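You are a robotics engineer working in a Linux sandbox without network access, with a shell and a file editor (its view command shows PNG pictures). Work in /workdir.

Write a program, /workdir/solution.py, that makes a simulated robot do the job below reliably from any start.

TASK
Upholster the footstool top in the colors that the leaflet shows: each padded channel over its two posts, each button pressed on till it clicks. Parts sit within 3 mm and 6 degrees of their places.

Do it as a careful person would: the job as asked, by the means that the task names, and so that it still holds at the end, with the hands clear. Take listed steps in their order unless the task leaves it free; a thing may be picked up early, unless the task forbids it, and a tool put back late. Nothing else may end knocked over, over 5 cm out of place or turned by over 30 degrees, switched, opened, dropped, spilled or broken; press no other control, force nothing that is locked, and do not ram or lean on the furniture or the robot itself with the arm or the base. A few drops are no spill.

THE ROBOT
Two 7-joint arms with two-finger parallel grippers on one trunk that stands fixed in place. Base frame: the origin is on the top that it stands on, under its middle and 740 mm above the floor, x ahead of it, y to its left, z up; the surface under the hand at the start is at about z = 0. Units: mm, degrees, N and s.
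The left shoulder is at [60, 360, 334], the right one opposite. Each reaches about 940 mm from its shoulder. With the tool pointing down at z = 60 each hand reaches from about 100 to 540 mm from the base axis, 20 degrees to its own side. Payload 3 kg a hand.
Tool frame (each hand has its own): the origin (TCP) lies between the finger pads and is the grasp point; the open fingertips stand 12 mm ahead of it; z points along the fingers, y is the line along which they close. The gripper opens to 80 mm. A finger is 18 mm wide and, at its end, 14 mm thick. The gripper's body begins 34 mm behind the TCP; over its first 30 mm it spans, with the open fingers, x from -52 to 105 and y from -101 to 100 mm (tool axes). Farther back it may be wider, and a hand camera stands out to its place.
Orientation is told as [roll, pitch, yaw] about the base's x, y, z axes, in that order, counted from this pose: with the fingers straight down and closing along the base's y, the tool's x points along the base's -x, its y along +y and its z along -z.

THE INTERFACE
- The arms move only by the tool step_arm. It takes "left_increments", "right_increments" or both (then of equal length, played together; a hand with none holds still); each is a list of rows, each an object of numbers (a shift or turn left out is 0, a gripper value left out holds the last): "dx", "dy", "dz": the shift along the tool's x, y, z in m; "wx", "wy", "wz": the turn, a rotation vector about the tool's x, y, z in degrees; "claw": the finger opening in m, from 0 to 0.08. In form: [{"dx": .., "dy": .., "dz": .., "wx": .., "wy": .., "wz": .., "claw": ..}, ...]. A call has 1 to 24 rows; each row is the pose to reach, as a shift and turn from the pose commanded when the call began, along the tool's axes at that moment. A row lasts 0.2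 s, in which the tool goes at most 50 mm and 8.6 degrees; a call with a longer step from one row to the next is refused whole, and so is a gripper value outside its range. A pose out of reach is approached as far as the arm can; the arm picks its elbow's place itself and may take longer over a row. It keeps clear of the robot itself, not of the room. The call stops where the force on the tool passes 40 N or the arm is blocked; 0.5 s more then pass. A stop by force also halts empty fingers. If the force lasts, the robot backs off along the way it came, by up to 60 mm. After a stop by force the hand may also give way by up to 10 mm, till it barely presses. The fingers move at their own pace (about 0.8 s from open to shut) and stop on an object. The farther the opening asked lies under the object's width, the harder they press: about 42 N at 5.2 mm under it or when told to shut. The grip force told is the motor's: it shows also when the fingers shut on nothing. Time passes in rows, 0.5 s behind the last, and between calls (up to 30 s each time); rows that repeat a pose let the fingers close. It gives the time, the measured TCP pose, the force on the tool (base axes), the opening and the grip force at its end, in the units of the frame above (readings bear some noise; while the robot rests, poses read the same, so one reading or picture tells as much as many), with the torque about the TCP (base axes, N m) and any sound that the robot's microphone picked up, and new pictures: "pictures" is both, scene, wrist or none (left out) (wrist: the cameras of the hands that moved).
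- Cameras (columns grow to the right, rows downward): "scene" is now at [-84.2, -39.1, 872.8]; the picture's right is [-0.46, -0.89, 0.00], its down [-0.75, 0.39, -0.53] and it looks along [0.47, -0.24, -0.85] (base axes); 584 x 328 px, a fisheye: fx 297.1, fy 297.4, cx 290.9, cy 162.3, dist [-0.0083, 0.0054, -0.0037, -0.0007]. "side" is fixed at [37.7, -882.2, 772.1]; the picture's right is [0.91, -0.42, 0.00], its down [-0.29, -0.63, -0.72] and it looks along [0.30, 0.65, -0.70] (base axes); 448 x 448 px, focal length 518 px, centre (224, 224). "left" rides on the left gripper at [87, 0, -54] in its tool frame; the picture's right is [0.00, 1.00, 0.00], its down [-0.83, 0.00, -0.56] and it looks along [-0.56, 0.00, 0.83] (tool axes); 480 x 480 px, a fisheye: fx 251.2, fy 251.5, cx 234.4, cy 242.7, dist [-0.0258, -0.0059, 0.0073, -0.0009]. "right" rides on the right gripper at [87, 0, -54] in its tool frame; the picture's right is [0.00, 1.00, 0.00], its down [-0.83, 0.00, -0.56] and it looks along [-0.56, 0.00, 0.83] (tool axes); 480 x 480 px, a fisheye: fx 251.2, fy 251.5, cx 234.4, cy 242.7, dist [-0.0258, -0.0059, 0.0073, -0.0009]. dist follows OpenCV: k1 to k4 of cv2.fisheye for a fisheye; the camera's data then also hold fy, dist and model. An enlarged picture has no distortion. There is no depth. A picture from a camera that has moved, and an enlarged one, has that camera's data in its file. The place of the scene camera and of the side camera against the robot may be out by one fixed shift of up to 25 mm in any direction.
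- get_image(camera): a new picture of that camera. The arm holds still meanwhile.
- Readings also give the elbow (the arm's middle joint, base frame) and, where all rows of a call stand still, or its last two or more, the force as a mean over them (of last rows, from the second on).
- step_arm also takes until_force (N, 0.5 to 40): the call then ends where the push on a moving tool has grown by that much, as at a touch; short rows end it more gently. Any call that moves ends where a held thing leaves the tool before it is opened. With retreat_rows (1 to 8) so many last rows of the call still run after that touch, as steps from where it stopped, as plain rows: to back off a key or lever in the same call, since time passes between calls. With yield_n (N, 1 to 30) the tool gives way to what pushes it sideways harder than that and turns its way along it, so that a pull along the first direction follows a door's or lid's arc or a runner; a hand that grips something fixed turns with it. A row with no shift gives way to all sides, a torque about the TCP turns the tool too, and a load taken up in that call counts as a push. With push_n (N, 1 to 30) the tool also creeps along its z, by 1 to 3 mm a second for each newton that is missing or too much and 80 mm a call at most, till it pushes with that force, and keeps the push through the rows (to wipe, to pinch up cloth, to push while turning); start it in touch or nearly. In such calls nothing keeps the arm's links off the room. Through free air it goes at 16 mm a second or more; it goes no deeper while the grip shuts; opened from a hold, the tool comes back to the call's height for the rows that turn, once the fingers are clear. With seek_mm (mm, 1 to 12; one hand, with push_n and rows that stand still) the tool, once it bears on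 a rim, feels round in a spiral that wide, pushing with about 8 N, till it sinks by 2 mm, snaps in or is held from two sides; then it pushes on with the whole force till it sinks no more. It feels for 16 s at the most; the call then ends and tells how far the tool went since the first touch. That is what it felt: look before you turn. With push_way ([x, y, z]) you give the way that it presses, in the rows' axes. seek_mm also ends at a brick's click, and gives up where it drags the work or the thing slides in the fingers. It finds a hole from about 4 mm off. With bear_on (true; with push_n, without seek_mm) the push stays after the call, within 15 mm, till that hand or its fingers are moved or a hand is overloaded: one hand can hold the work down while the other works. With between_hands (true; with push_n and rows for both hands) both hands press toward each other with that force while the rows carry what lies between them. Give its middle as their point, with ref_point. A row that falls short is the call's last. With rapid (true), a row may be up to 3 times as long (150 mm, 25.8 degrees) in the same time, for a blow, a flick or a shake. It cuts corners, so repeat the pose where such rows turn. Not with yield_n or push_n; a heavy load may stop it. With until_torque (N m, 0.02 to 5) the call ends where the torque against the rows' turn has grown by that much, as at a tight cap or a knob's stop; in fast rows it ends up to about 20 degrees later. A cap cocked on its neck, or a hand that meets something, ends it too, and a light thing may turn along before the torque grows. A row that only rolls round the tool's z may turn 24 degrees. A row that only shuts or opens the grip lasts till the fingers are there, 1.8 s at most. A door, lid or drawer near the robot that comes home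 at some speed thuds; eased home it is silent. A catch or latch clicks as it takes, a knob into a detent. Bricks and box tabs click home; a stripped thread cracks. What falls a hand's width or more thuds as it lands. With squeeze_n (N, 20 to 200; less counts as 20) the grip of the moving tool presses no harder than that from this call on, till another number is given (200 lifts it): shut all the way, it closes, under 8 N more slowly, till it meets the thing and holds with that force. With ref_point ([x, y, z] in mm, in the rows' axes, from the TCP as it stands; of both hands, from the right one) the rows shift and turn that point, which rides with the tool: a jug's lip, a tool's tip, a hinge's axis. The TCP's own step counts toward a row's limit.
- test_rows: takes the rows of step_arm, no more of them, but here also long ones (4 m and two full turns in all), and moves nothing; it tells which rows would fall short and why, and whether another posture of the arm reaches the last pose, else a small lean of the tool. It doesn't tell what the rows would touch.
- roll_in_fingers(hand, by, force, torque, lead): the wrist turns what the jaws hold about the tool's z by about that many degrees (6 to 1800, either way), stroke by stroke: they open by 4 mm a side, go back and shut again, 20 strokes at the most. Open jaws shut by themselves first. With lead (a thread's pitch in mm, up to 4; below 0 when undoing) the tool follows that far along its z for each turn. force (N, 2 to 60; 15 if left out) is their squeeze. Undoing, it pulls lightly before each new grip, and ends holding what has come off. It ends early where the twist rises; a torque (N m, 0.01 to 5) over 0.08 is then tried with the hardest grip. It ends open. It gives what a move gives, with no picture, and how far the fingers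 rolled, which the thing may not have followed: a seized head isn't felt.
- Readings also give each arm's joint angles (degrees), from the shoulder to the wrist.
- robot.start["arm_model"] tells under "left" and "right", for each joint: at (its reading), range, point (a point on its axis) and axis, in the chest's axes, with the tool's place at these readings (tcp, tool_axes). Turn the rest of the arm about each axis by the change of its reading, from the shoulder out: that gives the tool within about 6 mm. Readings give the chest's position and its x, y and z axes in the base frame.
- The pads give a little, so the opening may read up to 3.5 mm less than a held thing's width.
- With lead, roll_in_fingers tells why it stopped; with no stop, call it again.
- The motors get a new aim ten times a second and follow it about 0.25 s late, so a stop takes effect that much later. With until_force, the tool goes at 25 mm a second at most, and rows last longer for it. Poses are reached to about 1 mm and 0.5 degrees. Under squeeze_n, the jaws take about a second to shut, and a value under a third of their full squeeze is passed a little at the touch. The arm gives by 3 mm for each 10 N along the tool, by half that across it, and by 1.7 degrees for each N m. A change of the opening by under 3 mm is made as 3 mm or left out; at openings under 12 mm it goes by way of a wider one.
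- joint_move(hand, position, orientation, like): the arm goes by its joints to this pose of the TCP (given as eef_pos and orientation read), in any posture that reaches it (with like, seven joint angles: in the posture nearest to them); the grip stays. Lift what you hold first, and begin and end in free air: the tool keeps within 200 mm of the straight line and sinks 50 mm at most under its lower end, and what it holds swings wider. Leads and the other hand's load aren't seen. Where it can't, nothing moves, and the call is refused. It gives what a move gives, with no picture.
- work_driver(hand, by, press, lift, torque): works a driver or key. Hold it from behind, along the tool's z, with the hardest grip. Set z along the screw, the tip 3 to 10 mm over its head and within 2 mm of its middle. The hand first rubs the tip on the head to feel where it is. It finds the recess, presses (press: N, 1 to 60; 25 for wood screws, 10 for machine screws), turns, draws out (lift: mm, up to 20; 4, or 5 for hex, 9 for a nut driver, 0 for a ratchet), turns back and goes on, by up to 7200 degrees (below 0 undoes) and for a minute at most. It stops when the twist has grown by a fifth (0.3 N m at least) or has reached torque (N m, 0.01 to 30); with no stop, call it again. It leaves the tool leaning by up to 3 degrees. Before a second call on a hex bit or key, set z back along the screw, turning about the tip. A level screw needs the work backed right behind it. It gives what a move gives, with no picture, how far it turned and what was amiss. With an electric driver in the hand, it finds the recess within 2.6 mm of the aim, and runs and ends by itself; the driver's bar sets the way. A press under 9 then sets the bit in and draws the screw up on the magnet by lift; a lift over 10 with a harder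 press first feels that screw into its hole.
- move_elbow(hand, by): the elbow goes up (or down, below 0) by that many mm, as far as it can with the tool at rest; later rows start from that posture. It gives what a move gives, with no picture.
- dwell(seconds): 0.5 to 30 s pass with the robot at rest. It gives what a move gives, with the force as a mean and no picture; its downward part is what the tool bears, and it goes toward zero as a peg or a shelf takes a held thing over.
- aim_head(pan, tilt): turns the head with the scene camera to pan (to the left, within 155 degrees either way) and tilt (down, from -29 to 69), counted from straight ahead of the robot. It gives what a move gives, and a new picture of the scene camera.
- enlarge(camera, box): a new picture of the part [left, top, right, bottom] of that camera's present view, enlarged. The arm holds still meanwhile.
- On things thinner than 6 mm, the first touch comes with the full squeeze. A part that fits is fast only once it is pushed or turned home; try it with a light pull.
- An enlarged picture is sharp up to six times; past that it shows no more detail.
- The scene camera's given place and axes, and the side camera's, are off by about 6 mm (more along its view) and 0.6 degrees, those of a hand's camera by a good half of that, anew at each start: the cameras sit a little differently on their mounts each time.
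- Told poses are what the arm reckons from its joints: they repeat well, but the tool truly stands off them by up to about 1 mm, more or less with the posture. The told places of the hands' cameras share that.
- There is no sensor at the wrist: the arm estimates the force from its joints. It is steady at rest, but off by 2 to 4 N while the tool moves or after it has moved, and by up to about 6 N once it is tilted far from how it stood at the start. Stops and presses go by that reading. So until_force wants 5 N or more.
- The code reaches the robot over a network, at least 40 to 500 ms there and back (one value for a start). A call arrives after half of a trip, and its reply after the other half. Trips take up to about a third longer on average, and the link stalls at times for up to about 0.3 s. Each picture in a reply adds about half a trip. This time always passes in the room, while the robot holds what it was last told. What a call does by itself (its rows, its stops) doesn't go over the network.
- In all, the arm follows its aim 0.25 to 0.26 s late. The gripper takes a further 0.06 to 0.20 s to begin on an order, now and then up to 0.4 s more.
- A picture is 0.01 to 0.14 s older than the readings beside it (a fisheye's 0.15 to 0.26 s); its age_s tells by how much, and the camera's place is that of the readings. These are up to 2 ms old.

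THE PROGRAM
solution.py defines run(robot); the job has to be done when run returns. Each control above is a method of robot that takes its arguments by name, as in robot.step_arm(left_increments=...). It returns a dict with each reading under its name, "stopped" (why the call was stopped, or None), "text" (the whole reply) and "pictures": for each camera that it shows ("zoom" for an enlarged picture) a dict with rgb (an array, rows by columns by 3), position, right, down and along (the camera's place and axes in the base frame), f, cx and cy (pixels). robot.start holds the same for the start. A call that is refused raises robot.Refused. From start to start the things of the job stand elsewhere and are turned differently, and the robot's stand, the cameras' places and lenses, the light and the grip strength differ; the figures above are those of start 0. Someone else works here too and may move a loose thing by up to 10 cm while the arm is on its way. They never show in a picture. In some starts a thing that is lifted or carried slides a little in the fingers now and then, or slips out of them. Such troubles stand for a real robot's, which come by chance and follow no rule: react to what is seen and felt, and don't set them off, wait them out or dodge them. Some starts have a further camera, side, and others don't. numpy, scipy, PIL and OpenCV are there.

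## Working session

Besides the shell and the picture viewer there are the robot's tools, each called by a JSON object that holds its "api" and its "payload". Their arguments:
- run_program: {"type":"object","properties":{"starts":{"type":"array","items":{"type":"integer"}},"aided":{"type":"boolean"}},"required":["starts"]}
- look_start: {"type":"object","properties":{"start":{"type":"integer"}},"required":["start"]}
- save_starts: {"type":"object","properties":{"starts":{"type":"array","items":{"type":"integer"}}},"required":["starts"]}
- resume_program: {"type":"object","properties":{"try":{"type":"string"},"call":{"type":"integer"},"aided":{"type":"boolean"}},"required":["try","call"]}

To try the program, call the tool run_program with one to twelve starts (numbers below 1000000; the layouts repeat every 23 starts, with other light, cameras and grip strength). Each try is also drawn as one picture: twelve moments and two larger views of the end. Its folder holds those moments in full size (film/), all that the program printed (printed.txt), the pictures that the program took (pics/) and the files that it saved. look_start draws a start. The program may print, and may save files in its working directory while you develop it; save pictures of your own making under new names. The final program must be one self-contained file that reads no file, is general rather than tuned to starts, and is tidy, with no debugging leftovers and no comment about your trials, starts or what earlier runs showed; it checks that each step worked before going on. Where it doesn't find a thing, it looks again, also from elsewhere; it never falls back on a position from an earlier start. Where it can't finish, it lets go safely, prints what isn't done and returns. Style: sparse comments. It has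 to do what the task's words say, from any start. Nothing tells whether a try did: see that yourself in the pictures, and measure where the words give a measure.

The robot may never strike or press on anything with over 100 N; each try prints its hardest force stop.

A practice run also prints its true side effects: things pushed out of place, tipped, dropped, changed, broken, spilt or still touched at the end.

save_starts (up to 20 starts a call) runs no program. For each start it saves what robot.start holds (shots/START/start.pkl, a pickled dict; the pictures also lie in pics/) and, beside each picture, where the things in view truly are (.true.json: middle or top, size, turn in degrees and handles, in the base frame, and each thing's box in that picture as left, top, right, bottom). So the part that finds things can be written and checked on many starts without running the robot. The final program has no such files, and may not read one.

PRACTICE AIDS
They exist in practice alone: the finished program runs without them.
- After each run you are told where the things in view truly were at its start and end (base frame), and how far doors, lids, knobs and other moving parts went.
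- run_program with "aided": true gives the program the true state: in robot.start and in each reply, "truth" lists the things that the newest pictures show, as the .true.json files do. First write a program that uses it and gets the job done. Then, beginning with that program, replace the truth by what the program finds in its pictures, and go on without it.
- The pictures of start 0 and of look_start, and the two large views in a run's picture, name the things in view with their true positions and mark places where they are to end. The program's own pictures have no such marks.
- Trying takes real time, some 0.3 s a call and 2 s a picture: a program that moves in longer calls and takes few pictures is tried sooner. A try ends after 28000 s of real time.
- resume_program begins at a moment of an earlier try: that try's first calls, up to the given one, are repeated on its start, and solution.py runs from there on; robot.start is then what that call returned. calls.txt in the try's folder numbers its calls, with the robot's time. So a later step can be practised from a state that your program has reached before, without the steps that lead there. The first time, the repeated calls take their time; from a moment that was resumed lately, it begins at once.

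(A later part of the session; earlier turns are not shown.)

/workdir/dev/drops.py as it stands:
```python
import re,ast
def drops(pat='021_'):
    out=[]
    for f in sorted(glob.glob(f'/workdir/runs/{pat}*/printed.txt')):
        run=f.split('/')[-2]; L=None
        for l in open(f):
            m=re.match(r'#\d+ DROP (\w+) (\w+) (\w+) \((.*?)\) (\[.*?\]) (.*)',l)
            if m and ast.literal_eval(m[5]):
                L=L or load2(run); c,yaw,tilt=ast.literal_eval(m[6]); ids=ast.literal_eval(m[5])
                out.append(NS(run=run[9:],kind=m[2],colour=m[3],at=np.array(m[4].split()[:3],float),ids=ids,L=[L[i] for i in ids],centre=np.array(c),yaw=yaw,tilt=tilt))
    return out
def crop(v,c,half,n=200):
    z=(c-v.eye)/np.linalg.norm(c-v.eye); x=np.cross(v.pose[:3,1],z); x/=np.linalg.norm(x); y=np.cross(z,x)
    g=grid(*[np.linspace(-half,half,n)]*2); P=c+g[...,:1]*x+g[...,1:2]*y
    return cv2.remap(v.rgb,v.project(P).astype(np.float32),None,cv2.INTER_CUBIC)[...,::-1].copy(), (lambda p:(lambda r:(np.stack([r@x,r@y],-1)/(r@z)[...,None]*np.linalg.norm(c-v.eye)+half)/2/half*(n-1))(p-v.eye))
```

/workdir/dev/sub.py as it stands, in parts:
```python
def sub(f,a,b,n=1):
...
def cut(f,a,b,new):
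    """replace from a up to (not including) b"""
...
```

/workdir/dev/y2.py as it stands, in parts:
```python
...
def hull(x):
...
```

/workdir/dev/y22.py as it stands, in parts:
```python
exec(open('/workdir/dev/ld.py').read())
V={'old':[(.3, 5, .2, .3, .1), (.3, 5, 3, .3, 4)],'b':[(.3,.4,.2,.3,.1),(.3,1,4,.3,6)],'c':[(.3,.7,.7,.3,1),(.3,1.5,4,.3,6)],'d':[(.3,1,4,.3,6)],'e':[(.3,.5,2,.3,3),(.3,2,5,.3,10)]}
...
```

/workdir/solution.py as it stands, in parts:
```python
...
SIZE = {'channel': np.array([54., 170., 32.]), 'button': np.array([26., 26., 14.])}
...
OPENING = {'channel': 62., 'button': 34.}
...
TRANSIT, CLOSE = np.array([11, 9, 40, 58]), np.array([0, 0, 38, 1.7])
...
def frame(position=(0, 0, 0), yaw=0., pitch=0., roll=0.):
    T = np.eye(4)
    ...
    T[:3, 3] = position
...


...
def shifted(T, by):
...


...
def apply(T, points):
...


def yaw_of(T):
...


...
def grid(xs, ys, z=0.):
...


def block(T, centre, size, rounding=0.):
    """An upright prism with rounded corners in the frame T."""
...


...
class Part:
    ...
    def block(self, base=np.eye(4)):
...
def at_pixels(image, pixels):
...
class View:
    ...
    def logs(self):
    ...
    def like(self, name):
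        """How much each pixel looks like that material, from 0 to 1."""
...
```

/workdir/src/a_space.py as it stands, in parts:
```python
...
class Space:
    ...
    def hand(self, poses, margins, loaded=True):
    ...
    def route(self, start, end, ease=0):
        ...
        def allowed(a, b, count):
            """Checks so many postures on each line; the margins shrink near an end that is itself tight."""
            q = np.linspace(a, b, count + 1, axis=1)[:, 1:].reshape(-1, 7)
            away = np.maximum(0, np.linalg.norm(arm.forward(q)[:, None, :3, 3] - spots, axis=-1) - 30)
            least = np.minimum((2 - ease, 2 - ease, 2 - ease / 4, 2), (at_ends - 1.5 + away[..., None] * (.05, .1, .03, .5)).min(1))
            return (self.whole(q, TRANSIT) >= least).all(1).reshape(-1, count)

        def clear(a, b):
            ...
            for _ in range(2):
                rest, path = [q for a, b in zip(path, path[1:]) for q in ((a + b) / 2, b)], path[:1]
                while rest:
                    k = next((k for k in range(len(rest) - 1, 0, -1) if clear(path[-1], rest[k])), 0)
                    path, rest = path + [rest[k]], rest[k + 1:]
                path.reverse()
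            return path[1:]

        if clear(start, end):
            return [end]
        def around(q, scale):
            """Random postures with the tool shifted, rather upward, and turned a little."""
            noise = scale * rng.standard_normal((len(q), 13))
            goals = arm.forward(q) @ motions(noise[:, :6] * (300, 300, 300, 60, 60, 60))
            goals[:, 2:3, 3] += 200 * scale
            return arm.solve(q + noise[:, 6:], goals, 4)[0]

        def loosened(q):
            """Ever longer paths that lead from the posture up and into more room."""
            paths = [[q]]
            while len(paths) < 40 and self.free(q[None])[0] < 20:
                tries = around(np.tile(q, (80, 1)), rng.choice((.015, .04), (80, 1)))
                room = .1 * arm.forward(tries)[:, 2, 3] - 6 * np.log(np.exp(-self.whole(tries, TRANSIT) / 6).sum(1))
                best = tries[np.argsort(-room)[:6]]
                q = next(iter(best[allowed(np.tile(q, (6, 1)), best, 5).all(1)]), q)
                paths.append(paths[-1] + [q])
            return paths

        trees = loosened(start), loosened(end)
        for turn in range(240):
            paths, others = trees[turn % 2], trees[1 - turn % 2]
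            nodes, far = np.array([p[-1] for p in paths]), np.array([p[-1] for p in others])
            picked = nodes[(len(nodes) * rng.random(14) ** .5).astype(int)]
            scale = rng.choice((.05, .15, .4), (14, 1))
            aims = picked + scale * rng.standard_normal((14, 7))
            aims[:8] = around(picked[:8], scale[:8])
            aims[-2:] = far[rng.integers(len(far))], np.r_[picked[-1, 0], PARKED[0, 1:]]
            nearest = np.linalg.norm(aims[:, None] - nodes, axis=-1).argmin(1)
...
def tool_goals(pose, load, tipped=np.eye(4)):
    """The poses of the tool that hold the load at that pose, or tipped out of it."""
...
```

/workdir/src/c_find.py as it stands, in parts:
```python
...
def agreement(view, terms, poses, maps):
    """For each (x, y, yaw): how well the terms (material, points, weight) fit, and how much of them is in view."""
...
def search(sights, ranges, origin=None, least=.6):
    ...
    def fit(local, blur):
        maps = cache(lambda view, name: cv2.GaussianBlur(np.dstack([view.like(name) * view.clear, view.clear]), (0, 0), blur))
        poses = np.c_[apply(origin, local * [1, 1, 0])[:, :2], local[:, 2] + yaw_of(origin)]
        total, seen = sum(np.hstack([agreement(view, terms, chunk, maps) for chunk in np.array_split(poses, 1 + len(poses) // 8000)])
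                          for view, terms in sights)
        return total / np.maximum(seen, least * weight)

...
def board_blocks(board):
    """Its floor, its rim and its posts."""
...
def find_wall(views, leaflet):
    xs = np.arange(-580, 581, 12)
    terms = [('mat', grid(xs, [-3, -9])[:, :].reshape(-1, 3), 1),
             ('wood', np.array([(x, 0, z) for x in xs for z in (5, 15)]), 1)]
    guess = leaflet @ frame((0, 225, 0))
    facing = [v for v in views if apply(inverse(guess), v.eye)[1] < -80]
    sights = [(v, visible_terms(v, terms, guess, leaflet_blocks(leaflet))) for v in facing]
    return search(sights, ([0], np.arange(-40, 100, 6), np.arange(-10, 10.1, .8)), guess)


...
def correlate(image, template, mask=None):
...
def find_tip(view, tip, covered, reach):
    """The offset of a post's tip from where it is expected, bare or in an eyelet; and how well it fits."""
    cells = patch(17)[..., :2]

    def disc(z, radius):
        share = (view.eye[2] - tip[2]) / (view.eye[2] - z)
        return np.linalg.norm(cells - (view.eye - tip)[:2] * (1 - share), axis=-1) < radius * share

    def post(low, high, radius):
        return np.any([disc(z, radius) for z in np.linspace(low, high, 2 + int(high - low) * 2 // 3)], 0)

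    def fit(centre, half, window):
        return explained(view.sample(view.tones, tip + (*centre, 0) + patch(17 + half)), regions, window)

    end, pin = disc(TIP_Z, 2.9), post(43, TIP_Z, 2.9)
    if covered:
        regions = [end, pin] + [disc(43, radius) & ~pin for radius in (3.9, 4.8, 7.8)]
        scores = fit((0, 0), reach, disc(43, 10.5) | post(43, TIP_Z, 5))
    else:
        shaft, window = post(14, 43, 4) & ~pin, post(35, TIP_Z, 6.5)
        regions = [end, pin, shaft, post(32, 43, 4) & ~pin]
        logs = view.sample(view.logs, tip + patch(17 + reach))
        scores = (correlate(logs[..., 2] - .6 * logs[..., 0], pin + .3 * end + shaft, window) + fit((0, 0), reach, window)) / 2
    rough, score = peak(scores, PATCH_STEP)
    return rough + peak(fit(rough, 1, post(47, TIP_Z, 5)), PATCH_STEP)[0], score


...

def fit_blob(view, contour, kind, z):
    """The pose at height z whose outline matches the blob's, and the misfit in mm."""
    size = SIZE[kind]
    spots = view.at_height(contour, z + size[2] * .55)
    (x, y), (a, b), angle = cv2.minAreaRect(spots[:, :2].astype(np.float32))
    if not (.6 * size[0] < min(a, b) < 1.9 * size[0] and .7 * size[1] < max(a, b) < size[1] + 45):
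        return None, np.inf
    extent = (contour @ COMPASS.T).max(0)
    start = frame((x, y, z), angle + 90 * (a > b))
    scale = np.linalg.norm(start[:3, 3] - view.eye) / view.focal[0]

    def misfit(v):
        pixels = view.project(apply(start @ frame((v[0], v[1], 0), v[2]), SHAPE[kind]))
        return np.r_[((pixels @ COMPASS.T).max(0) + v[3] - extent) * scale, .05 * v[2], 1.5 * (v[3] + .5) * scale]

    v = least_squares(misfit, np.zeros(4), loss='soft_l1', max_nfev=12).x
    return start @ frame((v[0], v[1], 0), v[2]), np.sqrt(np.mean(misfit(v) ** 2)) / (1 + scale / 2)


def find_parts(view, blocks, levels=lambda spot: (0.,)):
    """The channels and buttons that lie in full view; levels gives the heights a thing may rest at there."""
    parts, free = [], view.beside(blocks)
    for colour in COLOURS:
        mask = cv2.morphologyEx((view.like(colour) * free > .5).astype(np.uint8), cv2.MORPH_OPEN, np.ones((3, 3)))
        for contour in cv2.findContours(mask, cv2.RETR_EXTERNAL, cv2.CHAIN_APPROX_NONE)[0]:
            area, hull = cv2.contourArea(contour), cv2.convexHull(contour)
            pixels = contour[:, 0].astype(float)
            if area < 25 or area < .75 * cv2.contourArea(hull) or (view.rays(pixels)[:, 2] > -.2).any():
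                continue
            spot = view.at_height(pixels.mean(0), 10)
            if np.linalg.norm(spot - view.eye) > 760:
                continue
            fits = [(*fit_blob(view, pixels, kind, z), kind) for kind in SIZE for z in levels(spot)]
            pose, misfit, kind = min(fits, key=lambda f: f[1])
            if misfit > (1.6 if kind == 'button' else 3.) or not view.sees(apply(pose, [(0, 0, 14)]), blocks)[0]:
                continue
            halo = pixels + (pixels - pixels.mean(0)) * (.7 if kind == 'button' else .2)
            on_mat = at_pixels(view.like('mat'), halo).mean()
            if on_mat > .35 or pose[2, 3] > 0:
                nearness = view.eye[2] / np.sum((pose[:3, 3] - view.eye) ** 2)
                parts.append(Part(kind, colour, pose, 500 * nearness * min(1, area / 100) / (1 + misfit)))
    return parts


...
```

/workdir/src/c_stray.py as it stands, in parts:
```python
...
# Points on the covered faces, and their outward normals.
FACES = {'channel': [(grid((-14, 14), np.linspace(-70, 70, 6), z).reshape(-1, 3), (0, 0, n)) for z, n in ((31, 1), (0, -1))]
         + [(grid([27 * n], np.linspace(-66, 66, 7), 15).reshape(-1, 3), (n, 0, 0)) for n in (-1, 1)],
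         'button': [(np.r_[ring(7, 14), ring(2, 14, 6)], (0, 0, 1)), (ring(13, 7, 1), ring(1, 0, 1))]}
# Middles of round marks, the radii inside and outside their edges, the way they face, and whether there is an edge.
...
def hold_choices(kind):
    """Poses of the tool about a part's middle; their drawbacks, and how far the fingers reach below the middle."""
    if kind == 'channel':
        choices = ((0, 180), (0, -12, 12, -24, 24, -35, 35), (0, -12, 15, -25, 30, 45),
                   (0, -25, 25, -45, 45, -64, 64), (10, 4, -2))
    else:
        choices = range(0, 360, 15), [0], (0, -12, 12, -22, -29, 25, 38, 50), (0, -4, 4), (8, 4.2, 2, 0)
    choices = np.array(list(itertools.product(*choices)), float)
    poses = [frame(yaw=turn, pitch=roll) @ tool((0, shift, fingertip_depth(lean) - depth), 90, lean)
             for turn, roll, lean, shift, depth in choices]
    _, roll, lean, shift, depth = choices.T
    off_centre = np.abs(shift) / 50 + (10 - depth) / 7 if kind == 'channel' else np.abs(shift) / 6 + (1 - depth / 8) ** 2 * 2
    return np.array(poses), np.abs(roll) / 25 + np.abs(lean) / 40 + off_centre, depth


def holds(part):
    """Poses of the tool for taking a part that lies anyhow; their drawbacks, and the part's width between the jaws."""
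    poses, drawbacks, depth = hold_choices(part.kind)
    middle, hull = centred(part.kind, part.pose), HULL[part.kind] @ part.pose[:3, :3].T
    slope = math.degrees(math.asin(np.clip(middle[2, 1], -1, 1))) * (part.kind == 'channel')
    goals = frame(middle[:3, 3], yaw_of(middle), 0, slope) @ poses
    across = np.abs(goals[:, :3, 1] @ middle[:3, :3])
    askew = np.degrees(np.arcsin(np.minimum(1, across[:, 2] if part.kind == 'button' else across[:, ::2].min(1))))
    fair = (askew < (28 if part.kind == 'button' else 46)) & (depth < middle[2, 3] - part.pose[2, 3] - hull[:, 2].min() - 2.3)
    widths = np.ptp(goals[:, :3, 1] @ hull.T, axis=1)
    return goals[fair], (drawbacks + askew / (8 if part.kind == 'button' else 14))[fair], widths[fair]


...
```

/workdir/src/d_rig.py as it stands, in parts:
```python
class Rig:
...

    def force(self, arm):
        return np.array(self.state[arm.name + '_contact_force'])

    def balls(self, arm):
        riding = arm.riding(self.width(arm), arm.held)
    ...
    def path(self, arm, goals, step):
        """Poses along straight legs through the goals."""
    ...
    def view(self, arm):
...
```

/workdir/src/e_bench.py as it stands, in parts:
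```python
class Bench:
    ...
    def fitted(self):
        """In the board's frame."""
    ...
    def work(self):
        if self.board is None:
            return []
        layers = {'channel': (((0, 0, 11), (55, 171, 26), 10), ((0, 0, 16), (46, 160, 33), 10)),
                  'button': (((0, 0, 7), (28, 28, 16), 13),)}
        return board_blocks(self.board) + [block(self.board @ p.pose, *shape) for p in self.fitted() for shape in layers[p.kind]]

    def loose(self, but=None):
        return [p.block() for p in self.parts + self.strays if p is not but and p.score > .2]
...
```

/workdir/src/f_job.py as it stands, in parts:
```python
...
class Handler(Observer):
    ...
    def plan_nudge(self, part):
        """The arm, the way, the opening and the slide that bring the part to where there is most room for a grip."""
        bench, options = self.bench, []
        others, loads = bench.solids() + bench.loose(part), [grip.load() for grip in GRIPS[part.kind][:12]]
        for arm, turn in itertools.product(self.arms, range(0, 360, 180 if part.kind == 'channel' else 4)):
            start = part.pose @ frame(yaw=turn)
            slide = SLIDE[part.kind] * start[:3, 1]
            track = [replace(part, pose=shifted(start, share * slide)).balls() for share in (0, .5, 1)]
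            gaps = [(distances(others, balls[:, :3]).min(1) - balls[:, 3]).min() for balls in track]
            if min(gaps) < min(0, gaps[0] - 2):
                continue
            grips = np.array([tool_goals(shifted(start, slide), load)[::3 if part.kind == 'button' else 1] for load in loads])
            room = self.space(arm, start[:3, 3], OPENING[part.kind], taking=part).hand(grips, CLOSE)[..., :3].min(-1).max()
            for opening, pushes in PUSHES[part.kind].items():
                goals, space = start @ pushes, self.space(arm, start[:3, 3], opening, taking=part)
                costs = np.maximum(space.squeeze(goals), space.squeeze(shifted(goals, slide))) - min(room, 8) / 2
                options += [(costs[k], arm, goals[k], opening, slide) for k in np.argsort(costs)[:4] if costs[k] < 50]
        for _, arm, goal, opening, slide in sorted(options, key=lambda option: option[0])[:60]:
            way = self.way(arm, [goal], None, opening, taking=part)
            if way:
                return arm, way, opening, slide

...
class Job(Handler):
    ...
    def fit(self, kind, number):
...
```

```bash
cd /workdir; cat > /tmp/t.py <<'E'
import sys; sys.path.insert(0,'/workdir/dev')
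from sub import sub,cut
sub('src/a_space.py','''            least = np.minimum((2 - ease, 2 - ease, 2 - ease / 4, 2), (at_ends - 1.5 + away[..., None] * (.05, .1, .03, .5)).min(1))
''','''            near_ends = (at_ends - 1.5 + away[..., None] * (.05, .1, .03, .5)).min(1)
            least = np.minimum((2 - ease, 2 - ease, 2 - ease / 4, 2), near_ends)
''')
sub('src/a_space.py','''        if clear(start, end):
            return [end]
        def around''','''        def around''')
sub('src/a_space.py','''        trees = loosened(start), loosened(end)
''','''        if clear(start, end):
            return [end]
        trees = loosened(start), loosened(end)
''')
cut('src/c_find.py','''        maps = cache(lambda view, name:''','''        return total / np.maximum(seen, least''','''        @cache
        def maps(view, name):
            return cv2.GaussianBlur(np.dstack([view.like(name) * view.clear, view.clear]), (0, 0), blur)

        poses = np.c_[apply(origin, local * [1, 1, 0])[:, :2], local[:, 2] + yaw_of(origin)]
        chunks = np.array_split(poses, 1 + len(poses) // 8000)
        total, seen = sum(np.hstack([agreement(view, terms, chunk, maps) for chunk in chunks]) for view, terms in sights)
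''')
sub('src/c_find.py','''        scores = (correlate(logs[..., 2] - .6 * logs[..., 0], pin + .3 * end + shaft, window) + fit((0, 0), reach, window)) / 2
''','''        bluish = correlate(logs[..., 2] - .6 * logs[..., 0], pin + .3 * end + shaft, window)
        scores = (bluish + fit((0, 0), reach, window)) / 2
''')
sub('src/c_find.py','''grid(xs, [-3, -9])[:, :].reshape''','''grid(xs, [-3, -9]).reshape''')
sub('src/c_find.py','''def find_parts(view, blocks, levels=lambda spot: (0.,)):
    """The channels and buttons that lie in full view; levels gives the heights a thing may rest at there."""''','''def find_parts(view, blocks):
    """The channels and buttons that lie upright on the mat, in full view."""''')
sub('src/c_find.py','''            fits = [(*fit_blob(view, pixels, kind, z), kind) for kind in SIZE for z in levels(spot)]
            pose, misfit, kind = min(fits, key=lambda f: f[1])
''','''            pose, misfit, kind = min(((*fit_blob(view, pixels, kind), kind) for kind in SIZE), key=lambda f: f[1])
''')
sub('src/c_find.py','''            on_mat = at_pixels(view.like('mat'), halo).mean()
            if on_mat > .35 or pose[2, 3] > 0:
''','''            if at_pixels(view.like('mat'), halo).mean() > .35:
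''')
sub('src/c_find.py','''def fit_blob(view, contour, kind, z):
    """The pose at height z whose outline matches the blob's, and the misfit in mm."""''','''def fit_blob(view, contour, kind):
    """The pose on the mat whose outline matches the blob's, and the misfit in mm."""''')
sub('src/c_find.py','z + size[2] * .55','size[2] * .55')
sub('src/c_find.py','frame((x, y, z), angle + 90','frame((x, y, 0), angle + 90')
sub('src/c_stray.py','''FACES = {'channel': [(grid((-14, 14), np.linspace(-70, 70, 6), z).reshape(-1, 3), (0, 0, n)) for z, n in ((31, 1), (0, -1))]
''','''FACES = {'channel': [(grid((-14, 14), np.linspace(-70, 70, 6), z).reshape(-1, 3), (0, 0, n))
                     for z, n in ((31, 1), (0, -1))]
''')
sub('src/c_stray.py','''    off_centre = np.abs(shift) / 50 + (10 - depth) / 7 if kind == 'channel' else np.abs(shift) / 6 + (1 - depth / 8) ** 2 * 2
''','''    if kind == 'channel':
        off_centre = np.abs(shift) / 50 + (10 - depth) / 7
    else:
        off_centre = np.abs(shift) / 6 + (1 - depth / 8) ** 2 * 2
''')
sub('src/c_stray.py','''    fair = (askew < (28 if part.kind == 'button' else 46)) & (depth < middle[2, 3] - part.pose[2, 3] - hull[:, 2].min() - 2.3)
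''','''    deepest = middle[2, 3] - part.pose[2, 3] - hull[:, 2].min() - 2.3
    fair = (askew < (28 if part.kind == 'button' else 46)) & (depth < deepest)
''')
sub('src/e_bench.py','''        return board_blocks(self.board) + [block(self.board @ p.pose, *shape) for p in self.fitted() for shape in layers[p.kind]]
''','''        return board_blocks(self.board) + [
            block(self.board @ p.pose, *shape) for p in self.fitted() for shape in layers[p.kind]]
''')
sub('src/f_job.py','''            grips = np.array([tool_goals(shifted(start, slide), load)[::3 if part.kind == 'button' else 1] for load in loads])
            room = self.space(arm, start[:3, 3], OPENING[part.kind], taking=part).hand(grips, CLOSE)[..., :3].min(-1).max()
''','''            every = 3 if part.kind == 'button' else 1
            grips = np.array([tool_goals(shifted(start, slide), load)[::every] for load in loads])
            space = self.space(arm, start[:3, 3], OPENING[part.kind], taking=part)
            room = space.hand(grips, CLOSE)[..., :3].min(-1).max()
''')
sub('src/d_rig.py','''    def force(self, arm):
        return np.array(self.state[arm.name + '_contact_force'])

''','')
E
python3 /tmp/t.py; grep -n "\.force(" dev/z_log.py; ./build.sh final; diff -r src src_bak3 | grep -c '^[<>]'; awk 'length>122{print FILENAME":"FNR": "length}' solution.py; grep -n "#" solution.py; sed -n 60,100p dev/z_log.py
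```

```text
2242 solution.py
62
15:# Lengths in mm. The board's x runs across the channels; its tag is on the -y side.
26:# Steps, across and along the jaws, by which a part is felt onto its posts.
31:# Link number, centre (from the right shoulder, all joints at zero), radius.
40:# Centre in the right hand's tool frame, radius. The camera and its stalk come first.
52:# Least clearance of the body, of the fingers, from the robot itself and above the table.
169:    pose: np.ndarray  # the middle of its underside; in the tool frame while it is held
517:# By opening: shut fingers push with their back, open ones with the back or the pad of one finger.
541:# Colour against the mat's; the least and most of it, as shares; the spread across it.
546:# Red and blue against green, and lightness, of the leaflet's inks against its paper.
1081:# Points on the covered faces, and their outward normals.
1086:# Middles of round marks, the radii inside and outside their edges, the way they face, and whether there is an edge.
1386:        self.parts, self.strays = [], []  # upright on the mat; lying anyhow, with no score until they are found
2136:    PATIENCE = 5400  # seconds, after which no further step is begun
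    if _S['n'] > 2600 or _tm.time() - _T0 > 4500: raise SystemError('watchdog')
    try: r = _call(self, control, **k)
    except Slipped as e:
        _log('   SLIP', control, str(self.state.get('stopped'))[:90], self.state.get('heard'), _f(e.part), k.get('position') and _f(np.array(k['position']))); raise
    except self.robot.Refused as e:
        _S['n'] -= 1; h = k.get('hand')
        _log('   REFUSED', control, str(e)[:80], h and np.round(self.state[h + '_joint angles']).tolist(), h and np.round(k['like']).tolist()); raise
    if control == 'joint_move' and np.abs(np.array(r[k['hand'] + '_joint angles']) - k['like']).max() > 6: _log('   POSTURE', np.round(r[k['hand'] + '_joint angles']).tolist(), np.round(k['like']).tolist())
    if r.get('stopped') or r.get('heard'):
        h = k.get('hand') or ('left' if 'left_increments' in k else 'right')
        _log('   !', control, str(r.get('stopped'))[:70], r.get('heard'), np.round(r[h + '_eef_pos'], 1).tolist(), np.round(r[h + '_contact_force']).tolist())
    return r
def _v(self, arm):
    v = _view(self, arm); v.n = len(_L); b = _S['job'].bench
    _L.append(dict(arm=arm.name, tag='/'.join(_S['stack']), v={k: x for k, x in v.__dict__.items() if k not in ('arm', 'maps')}, correction=arm.correction.copy(), mat=arm.mat, held=arm.held and (arm.held.kind, arm.held.colour, arm.held.pose.copy()),
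                   board=b.board, leaflet=b.leaflet, wall=b.wall, channels=list(b.channels), buttons=list(b.buttons), parts=[(p.kind, p.colour, p.pose.copy(), p.score) for p in b.parts], truth=self.state.get('truth'), call=_S['n']))
    _log('view', v.n, _f(v.tool))
    return v
_reach = Rig.reaches
def _r(self, arm, *g):
    _S['n'] += 1
    return _reach(self, arm, *g)
Rig.call, Rig.view, Rig.reaches = _c, _v, _r
_recover, _SN = Job.recover, {}
def _rc(self):
    rig = self.rig; state, robot = rig.state, rig.robot
    rig.state, rig.robot = {k: v for k, v in state.items() if k not in ('pictures', 'truth')}, None
    pics = [a.picture for a in self.arms]
    for a in self.arms: a.picture = dict(a.picture, rgb=None)
    _SN[_S['n']] = _pk.dumps(_plain(self))
    rig.state, rig.robot = state, robot
    for a, p in zip(self.arms, pics): a.picture = p
    return _recover(self)
def _plain(x, seen=None):
    seen = {} if seen is None else seen
    if id(x) in seen: return seen[id(x)]
    if isinstance(x, (Job, Rig, Bench, Arm, Part)):
        d = seen[id(x)] = {'__c': type(x).__name__}
        d.update({k: _plain(v, seen) for k, v in x.__dict__.items() if k not in ('before',) and not (k == 'costs')}); return d
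    if isinstance(x, (list, tuple)): return type(x)(_plain(v, seen) for v in x)
    return None if isinstance(x, View) else x
```

{"api": "run_program", "payload": {"starts": [215,216,217,218,219]}}

```text
start 215: the program ran to its end; ended at 1034 s after 633 calls; force stops 0; side effects: none; picture: runs/030_start215/film.png
truly, at the start (base frame, mm): footstool board middle [254.0, -208.0, 25.0], turned -130.0 degrees; padded channel middle [99.0, -74.0, 16.0], turned 128.0 degrees; padded channel middle [147.0, 135.0, 16.0], turned -46.0 degrees; padded channel middle [462.0, -420.0, 16.0], turned -119.0 degrees; padded channel middle [440.0, -249.0, 16.0], turned -45.0 degrees; covered button middle [260.0, 307.0, 7.0], turned -58.0 degrees; covered button middle [23.0, 183.0, 7.0], turned -179.0 degrees; covered button middle [96.0, 179.0, 7.0], turned -92.0 degrees; covered button middle [373.0, -67.0, 7.0], turned 134.0 degrees; covered button middle [561.0, -283.0, 7.0], turned -52.0 degrees; covered button middle [642.0, -222.0, 7.0], turned -115.0 degrees; covered button middle [656.0, -412.0, 7.0], turned -104.0 degrees; covered button middle [678.0, -350.0, 7.0], turned -15.0 degrees; leaflet middle [490.0, 33.0, 133.0], turned -42.0 degrees; wiring chart middle [644.0, 220.0, 195.0], turned 135.0 degrees
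truly, at the end (base frame, mm): footstool board middle [256.0, -206.0, 25.0], turned -129.0 degrees; padded channel middle [309.0, -139.0, 30.0], turned 51.0 degrees; padded channel middle [273.0, -183.0, 30.0], turned -129.0 degrees; padded channel middle [237.0, -227.0, 30.0], turned 51.0 degrees; padded channel middle [202.0, -271.0, 30.0], turned -128.0 degrees; covered button middle [342.0, -166.0, 50.0], turned -120.0 degrees; covered button middle [276.0, -113.0, 50.0], turned 11.0 degrees; covered button middle [241.0, -157.0, 50.0], turned -28.0 degrees; covered button middle [306.0, -210.0, 50.0], turned 118.0 degrees; covered button middle [270.0, -254.0, 50.0], turned -81.0 degrees; covered button middle [205.0, -201.0, 50.0], turned 53.0 degrees; covered button middle [235.0, -298.0, 50.0], turned 134.0 degrees; covered button middle [169.0, -245.0, 50.0], turned -127.0 degrees
the posts are not where they were
the posts are not where they were
the posts are not where they were
The footstool top is upholstered.

start 216: the program ran to its end; ended at 570 s after 401 calls; force stops 2, the hardest at 40 N; side effects: none; picture: runs/030_start216/film.png
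truly, at the start (base frame, mm): footstool board middle [345.0, -153.0, 25.0], turned -94.0 degrees; padded channel middle [306.0, 61.0, 16.0], turned -81.0 degrees; padded channel middle [530.0, 156.0, 16.0], turned -85.0 degrees; padded channel middle [258.0, -454.0, 16.0], turned -110.0 degrees; padded channel middle [339.0, -344.0, 16.0], turned -95.0 degrees; covered button middle [185.0, 187.0, 7.0], turned 34.0 degrees; covered button middle [392.0, 147.0, 7.0], turned -135.0 degrees; covered button middle [402.0, 243.0, 7.0], turned 52.0 degrees; covered button middle [120.0, -113.0, 7.0], turned 141.0 degrees; covered button middle [606.0, -433.0, 7.0], turned 93.0 degrees; covered button middle [366.0, -601.0, 7.0], turned -38.0 degrees; covered button middle [389.0, -458.0, 7.0], turned -107.0 degrees; covered button middle [542.0, -499.0, 7.0], turned -121.0 degrees; leaflet middle [571.0, -164.0, 133.0], turned -90.0 degrees; wiring chart middle [811.0, -150.0, 195.0], turned 90.0 degrees
truly, at the end (base frame, mm): footstool board middle [345.0, -153.0, 25.0], turned -94.0 degrees; padded channel middle [350.0, -67.0, 30.0], turned -93.0 degrees; padded channel middle [347.0, -123.0, 30.0], turned -94.0 degrees; padded channel middle [343.0, -180.0, 30.0], turned 86.0 degrees; padded channel middle [338.0, -237.0, 30.0], turned -94.0 degrees; covered button middle [392.0, -70.0, 50.0], turned -129.0 degrees; covered button middle [309.0, -64.0, 50.0], turned -164.0 degrees; covered button middle [304.0, -121.0, 50.0], turned 10.0 degrees; covered button middle [388.0, -127.0, 50.0], turned -174.0 degrees; covered button middle [384.0, -183.0, 50.0], turned 132.0 degrees; covered button middle [300.0, -177.0, 50.0], turned 108.0 degrees; covered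 button middle [380.0, -240.0, 50.0], turned -76.0 degrees; covered button middle [296.0, -234.0, 50.0], turned 21.0 degrees
The footstool top is upholstered.

start 217: the program ran to its end; ended at 2288 s after 1415 calls; force stops 0; side effects: none; picture: runs/030_start217/film.png
truly, at the start (base frame, mm): footstool board middle [221.0, -160.0, 25.0], turned -133.0 degrees; padded channel middle [207.0, 52.0, 16.0], turned -48.0 degrees; padded channel middle [133.0, 136.0, 16.0], turned -41.0 degrees; padded channel middle [577.0, -349.0, 16.0], turned 51.0 degrees; padded channel middle [383.0, -223.0, 16.0], turned -46.0 degrees; covered button middle [187.0, 316.0, 7.0], turned 91.0 degrees; covered button middle [49.0, 203.0, 7.0], turned -127.0 degrees; covered button middle [290.0, 253.0, 7.0], turned 121.0 degrees; covered button middle [320.0, 21.0, 7.0], turned 151.0 degrees; covered button middle [436.0, -86.0, 7.0], turned 164.0 degrees; covered button middle [675.0, -206.0, 7.0], turned -81.0 degrees; covered button middle [746.0, -274.0, 7.0], turned 93.0 degrees; covered button middle [390.0, -487.0, 7.0], turned 61.0 degrees; leaflet middle [510.0, 86.0, 133.0], turned -45.0 degrees; wiring chart middle [680.0, 256.0, 195.0], turned 135.0 degrees
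truly, at the end (base frame, mm): footstool board middle [221.0, -160.0, 25.0], turned -133.0 degrees; padded channel middle [280.0, -97.0, 30.0], turned -133.0 degrees; padded channel middle [242.0, -138.0, 30.0], turned -133.0 degrees; padded channel middle [202.0, -179.0, 30.0], turned -133.0 degrees; padded channel middle [390.0, -269.0, 16.0], turned -60.0 degrees; covered button middle [187.0, 316.0, 7.0], turned 91.0 degrees; covered button middle [49.0, 203.0, 7.0], turned -127.0 degrees; covered button middle [290.0, 253.0, 7.0], turned 121.0 degrees; covered button middle [320.0, 21.0, 7.0], turned 151.0 degrees; covered button middle [436.0, -86.0, 7.0], turned 164.0 degrees; covered button middle [675.0, -206.0, 7.0], turned -81.0 degrees; covered button middle [746.0, -274.0, 7.0], turned 93.0 degrees; covered button middle [390.0, -487.0, 7.0], turned 61.0 degrees
no grip on the orange channel suits its place
no grip on the orange channel suits its place
the orange channel slipped out of the fingers
no grip on the orange channel suits its place
no grip on the orange channel suits its place
no grip on the orange channel suits its place
no grip on the orange channel suits its place
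no grip on the orange channel suits its place
no grip on the orange channel suits its place
no grip on the orange channel suits its place
no grip on the orange channel suits its place
no grip on the orange channel suits its place
no grip on the orange channel suits its place
no grip on the orange channel suits its place
no grip on the orange channel suits its place
no grip on the orange channel suits its place
no grip on the orange channel suits its place
no grip on the orange channel suits its place
Not done: channel 4, button 1, button 2, button 3, button 4, button 5, button 6, button 7, button 8

start 218: the program ran to its end; ended at 3180 s after 1831 calls; force stops 0; side effects: none; picture: runs/030_start218/film.png
truly, at the start (base frame, mm): footstool board middle [236.0, -164.0, 25.0], turned 46.0 degrees; padded channel middle [234.0, 55.0, 16.0], turned -49.0 degrees; padded channel middle [168.0, 102.0, 16.0], turned -44.0 degrees; padded channel middle [530.0, -243.0, 16.0], turned -53.0 degrees; padded channel middle [393.0, -218.0, 16.0], turned -42.0 degrees; covered button middle [10.0, 203.0, 7.0], turned 162.0 degrees; covered button middle [76.0, -83.0, 7.0], turned -21.0 degrees; covered button middle [370.0, 261.0, 7.0], turned -68.0 degrees; covered button middle [102.0, 179.0, 7.0], turned -106.0 degrees; covered button middle [526.0, -352.0, 7.0], turned -69.0 degrees; covered button middle [596.0, -282.0, 7.0], turned 169.0 degrees; covered button middle [651.0, -309.0, 7.0], turned 97.0 degrees; covered button middle [601.0, -393.0, 7.0], turned -143.0 degrees; leaflet middle [535.0, 63.0, 133.0], turned -46.0 degrees; wiring chart middle [680.0, 256.0, 195.0], turned 135.0 degrees
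truly, at the end (base frame, mm): footstool board middle [236.0, -164.0, 25.0], turned 46.0 degrees; padded channel middle [360.0, -359.0, 16.0], turned 0.0 degrees; padded channel middle [216.0, -185.0, 30.0], turned -134.0 degrees; padded channel middle [530.0, -243.0, 16.0], turned -53.0 degrees; padded channel middle [296.0, -105.0, 30.0], turned -134.0 degrees; covered button middle [10.0, 203.0, 7.0], turned 162.0 degrees; covered button middle [76.0, -83.0, 7.0], turned -21.0 degrees; covered button middle [370.0, 261.0, 7.0], turned -68.0 degrees; covered button middle [102.0, 179.0, 7.0], turned -106.0 degrees; covered button middle [526.0, -352.0, 7.0], turned -69.0 degrees; covered button middle [596.0, -282.0, 7.0], turned 169.0 degrees; covered button middle [651.0, -309.0, 7.0], turned 97.0 degrees; covered button middle [601.0, -393.0, 7.0], turned -143.0 degrees
the teal channel slipped out of the fingers
no grip on the teal channel suits its place
the teal channel slipped out of the fingers
no grip on the teal channel suits its place
the teal channel slipped out of the fingers
the teal channel slipped out of the fingers
the cream channel slipped out of the fingers
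no hand gets at the grey channel
no hand gets at the grey channel
no hand gets at the grey channel
no hand gets at the grey channel
no hand gets at the grey channel
no hand gets at the grey channel
the teal channel slipped out of the fingers
the teal channel slipped out of the fingers
the teal channel slipped out of the fingers
no grip on the teal channel suits its place
no grip on the teal channel suits its place
no grip on the teal channel suits its place
no hand gets at the grey channel
no hand gets at the grey channel
no hand gets at the grey channel
no hand gets at the grey channel
no hand gets at the grey channel
no hand gets at the grey channel
no grip on the teal channel suits its place
no grip on the teal channel suits its place
no grip on the teal channel suits its place
no grip on the teal channel suits its place
the teal channel slipped out of the fingers
no grip on the teal channel suits its place
no hand gets at the grey channel
no hand gets at the grey channel
no hand gets at the grey channel
no hand gets at the grey channel
no hand gets at the grey channel
no hand gets at the grey channel
Not done: channel 1, channel 3, button 1, button 2, button 3, button 4, button 5, button 6, button 7, button 8

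start 219: the program ran to its end; ended at 890 s after 578 calls; force stops 0; side effects: none; picture: runs/030_start219/film.png
truly, at the start (base frame, mm): footstool board middle [325.0, -81.0, 25.0], turned -45.0 degrees; padded channel middle [195.0, 58.0, 16.0], turned -45.0 degrees; padded channel middle [95.0, 114.0, 16.0], turned -43.0 degrees; padded channel middle [480.0, -457.0, 16.0], turned 129.0 degrees; padded channel middle [485.0, -270.0, 16.0], turned -64.0 degrees; covered button middle [311.0, 243.0, 7.0], turned 75.0 degrees; covered button middle [185.0, -186.0, 7.0], turned 0.0 degrees; covered button middle [21.0, 163.0, 7.0], turned 132.0 degrees; covered button middle [90.0, 211.0, 7.0], turned 87.0 degrees; covered button middle [321.0, -288.0, 7.0], turned 133.0 degrees; covered button middle [698.0, -266.0, 7.0], turned -109.0 degrees; covered button middle [625.0, -291.0, 7.0], turned -13.0 degrees; covered button middle [653.0, -218.0, 7.0], turned 112.0 degrees; leaflet middle [518.0, 41.0, 133.0], turned -43.0 degrees; wiring chart middle [680.0, 256.0, 195.0], turned 135.0 degrees
truly, at the end (base frame, mm): footstool board middle [326.0, -81.0, 25.0], turned -45.0 degrees; padded channel middle [265.0, -22.0, 30.0], turned -46.0 degrees; padded channel middle [304.0, -61.0, 30.0], turned -45.0 degrees; padded channel middle [343.0, -101.0, 30.0], turned 135.0 degrees; padded channel middle [384.0, -142.0, 30.0], turned -45.0 degrees; covered button middle [295.0, 8.0, 50.0], turned -6.0 degrees; covered button middle [235.0, -51.0, 50.0], turned 13.0 degrees; covered button middle [334.0, -32.0, 50.0], turned -54.0 degrees; covered button middle [275.0, -91.0, 50.0], turned -175.0 degrees; covered button middle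 [315.0, -131.0, 50.0], turned -173.0 degrees; covered button middle [374.0, -72.0, 50.0], turned -71.0 degrees; covered button middle [355.0, -171.0, 50.0], turned 11.0 degrees; covered button middle [414.0, -112.0, 50.0], turned 136.0 degrees
the cream channel slipped out of the fingers
the cream channel slipped out of the fingers
the grey channel is not where it was
the grey channel slipped out of the fingers
solution.py:1563: UserWarning: Gimbal lock detected. Setting third angle to zero since it is not possible to uniquely determine all angles.
  if route and all(self.rig.follow(arm, node) for node in route):
the grey channel slipped out of the fingers
The footstool top is upholstered.
```

View /workdir/runs/030_start217/film.png

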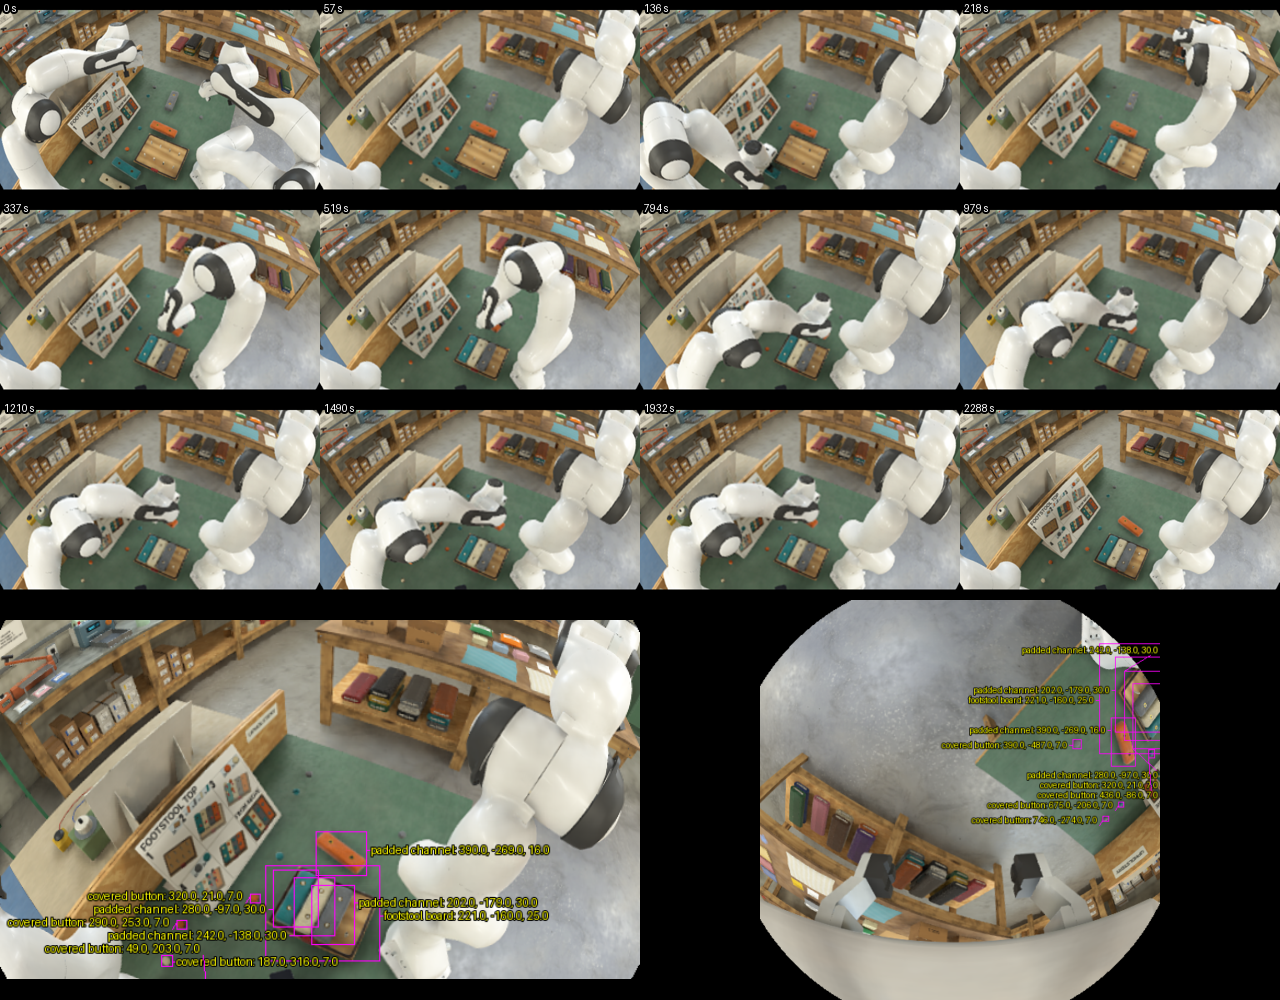

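View /workdir/runs/030_start218/film.png

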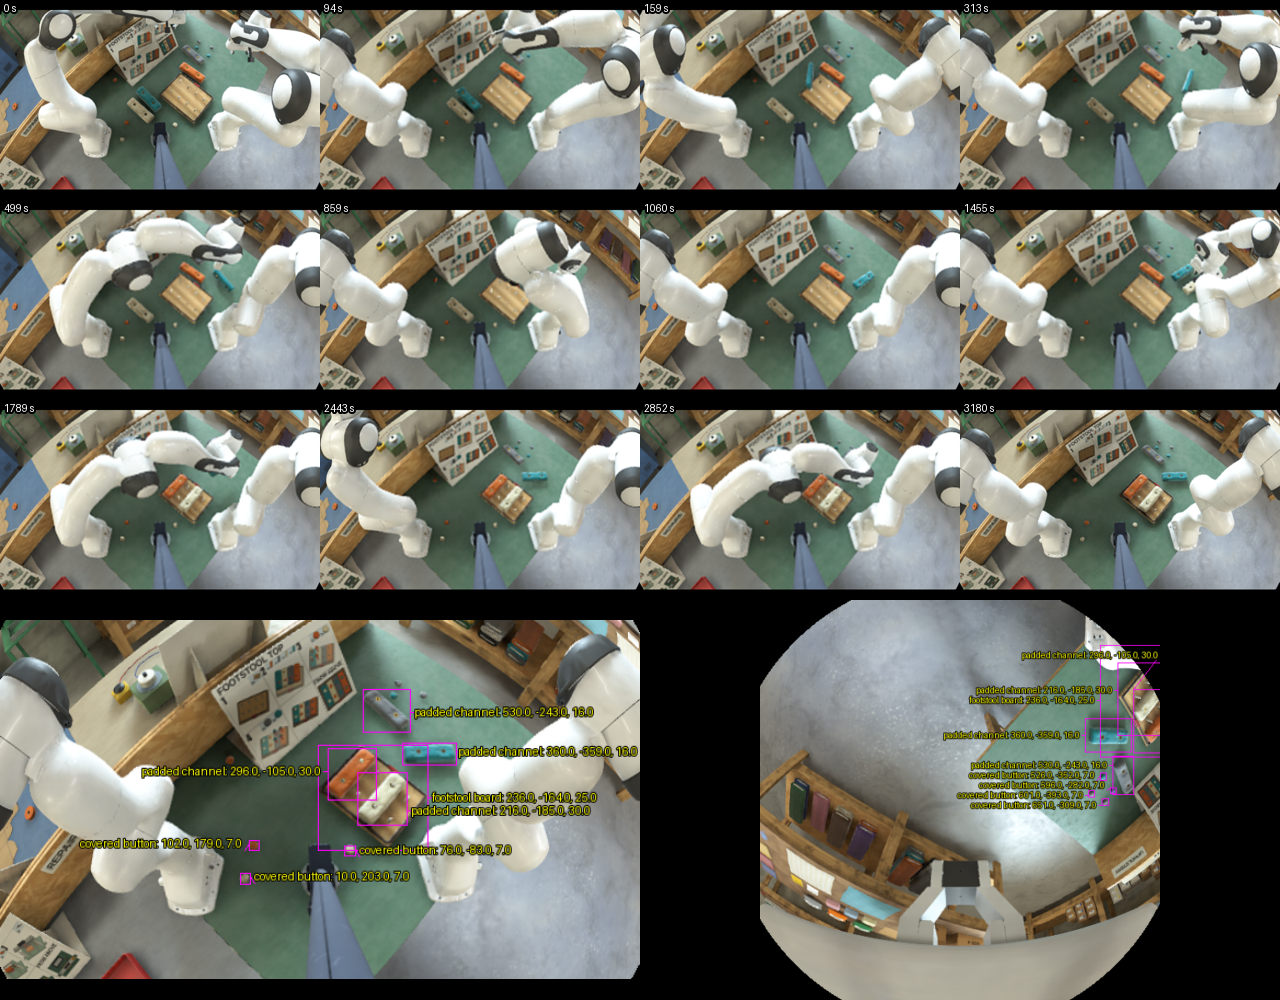

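```bash
cd /workdir; cat dev/off.py dev/y9.py; ls runs/030_start217 runs/030_start217/pics | head -20; head -30 runs/030_start217/calls.txt | cut -c1-200
```

```text
exec(open('/workdir/dev/ld.py').read()); exec(open('/workdir/dev/drops.py').read())
exec('def _plain'+open('/workdir/dev/z_log.py').read().split('def _plain')[1].split('Job.recover = _rc')[0])
def job_at(run,call=None):
    S=pickle.load(open(glob.glob(f'/workdir/runs/{run}*/snaps.pkl')[0],'rb')); k=max(k for k in S if call is None or k<=call)
    j=_thaw(pickle.loads(S[k])); j.costs={}; j.__dict__.setdefault('missed',[]); j.bench.__dict__.setdefault('strays',[])
    for a in j.arms: a.picture['rgb']=np.zeros((480,480,3),np.uint8)
    return j
def put(j,arm,q,width=None):
    T=arm.forward(q[None])[0]; s=j.rig.state
    s[arm.name+'_joint angles']=np.degrees(q).tolist(); s[arm.name+'_eef_pos']=T[:3,3].tolist(); s[arm.name+'_orientation']=Rotation.from_matrix((T@DOWN)[:3,:3]).as_euler('xyz',degrees=True).tolist()
    if width: s[arm.name+'_gripper_width']=width
def tilts(T):
    return 'lean%d roll%d'%(np.degrees(np.arctan2(T[2,0],-T[2,2])),np.degrees(np.arcsin(T[2,1])))
def try_rescue(j,part):
    j.bench.strays=[part]; t=time.time(); plan=j.plan_rescue(part); t=time.time()-t
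    if not plan: return 'NO PLAN %.1fs'%t
    arm,way,opening=plan; c=centred(part.kind,part.pose)
    s='%s open%d way%.1f %s tcp-mid %s %.1fs'%(arm.name,opening,way.cost,tilts(way.goal),(way.goal[:3,3]-c[:3,3]).round().tolist(),t)
    j.bench.strays=[]; arm.held=Part(part.kind,'x',inverse(way.goal)@part.pose); put(j,arm,way.q,np.ptp(apply(arm.held.pose,HULL[part.kind])[:,1]))
    t=time.time(); L=j.landing(arm,()); t=time.time()-t; held,arm.held=arm.held,None
    if not L: return s+' NO LANDING %.1fs'%t
    P=L[0].goal@held.pose
    return s+' | land way%.1f %s left%d drop%.0f at %s %.1fs'%(L[0].cost,tilts(L[0].goal),np.degrees(np.arccos(min(1,P[2,2]))),apply(P,HULL[part.kind])[:,2].min(),L[1][:2,3].round().tolist(),t)
exec(open('/workdir/dev/off.py').read())
j=job_at('022_start115',1404); b=j.bench; j.barred=[]
for a in j.arms: put(j,a,PARKED[0],80)
for i in range(int(sys.argv[1]),23,2):
    b.leaflet,b.board,b.wall,parts=truth_of(i); j.costs={}; out=[]
    for kind in ('channel','button'):
        b.channels=['x']*4 if kind=='button' else ['x','x',None,None]; b.buttons=['x']*7+[None] if kind=='button' else [None]*8
        b.parts=[p for p in parts if kind=='channel' or p.kind=='button']
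        for p in [p for p in b.parts if p.kind==kind]:
            best=None
            for grip,arm in itertools.product(GRIPS[kind],j.arms):
                if best and grip.penalty+.3>best[0]: break
                load=grip.load(swept=False); w=j.way(arm,tool_goals(p.pose,load),load,grip.opening,(best[0] if best else 50)-grip.penalty,taking=p)
                if w: best=(w.cost+grip.penalty,arm.name,grip)
            if not best or best[0]>3.5: out.append('%s(%d,%d) %s'%(kind,*p.pose[:2,3],best and '%.1f %s %d/%d/%d'%(best[0],best[1],best[2].lean,best[2].shift,best[2].side)))
    print(i,out,flush=True)
runs/030_start217:
calls.txt
film
film.png
pics
printed.txt
solution.py

runs/030_start217/pics:
000_left.json
000_left.png
000_right.json
000_right.png
000_scene.json
000_scene.png
000_side.json
000_side.png
003_left.json
003_left.png
004_right.json
1 1.5 s step_arm
2 3.0 s step_arm
3 3.3 s get_image
4 3.8 s get_image
5 7.3 s joint_move
6 10.0 s joint_move
7 11.3 s dwell
8 11.7 s get_image
9 15.1 s joint_move
10 16.4 s dwell
11 16.7 s get_image
12 19.1 s joint_move
13 20.4 s dwell
14 20.7 s get_image
15 22.8 s joint_move
16 24.1 s dwell
17 24.5 s get_image
18 26.7 s joint_move
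19 28.0 s dwell
20 28.3 s get_image
21 30.4 s joint_move
22 31.8 s dwell
23 32.1 s get_image
24 34.4 s joint_move
25 36.4 s joint_move
26 37.7 s dwell
27 38.0 s get_image
28 51.6 s joint_move
29 54.5 s joint_move
30 56.9 s joint_move
```

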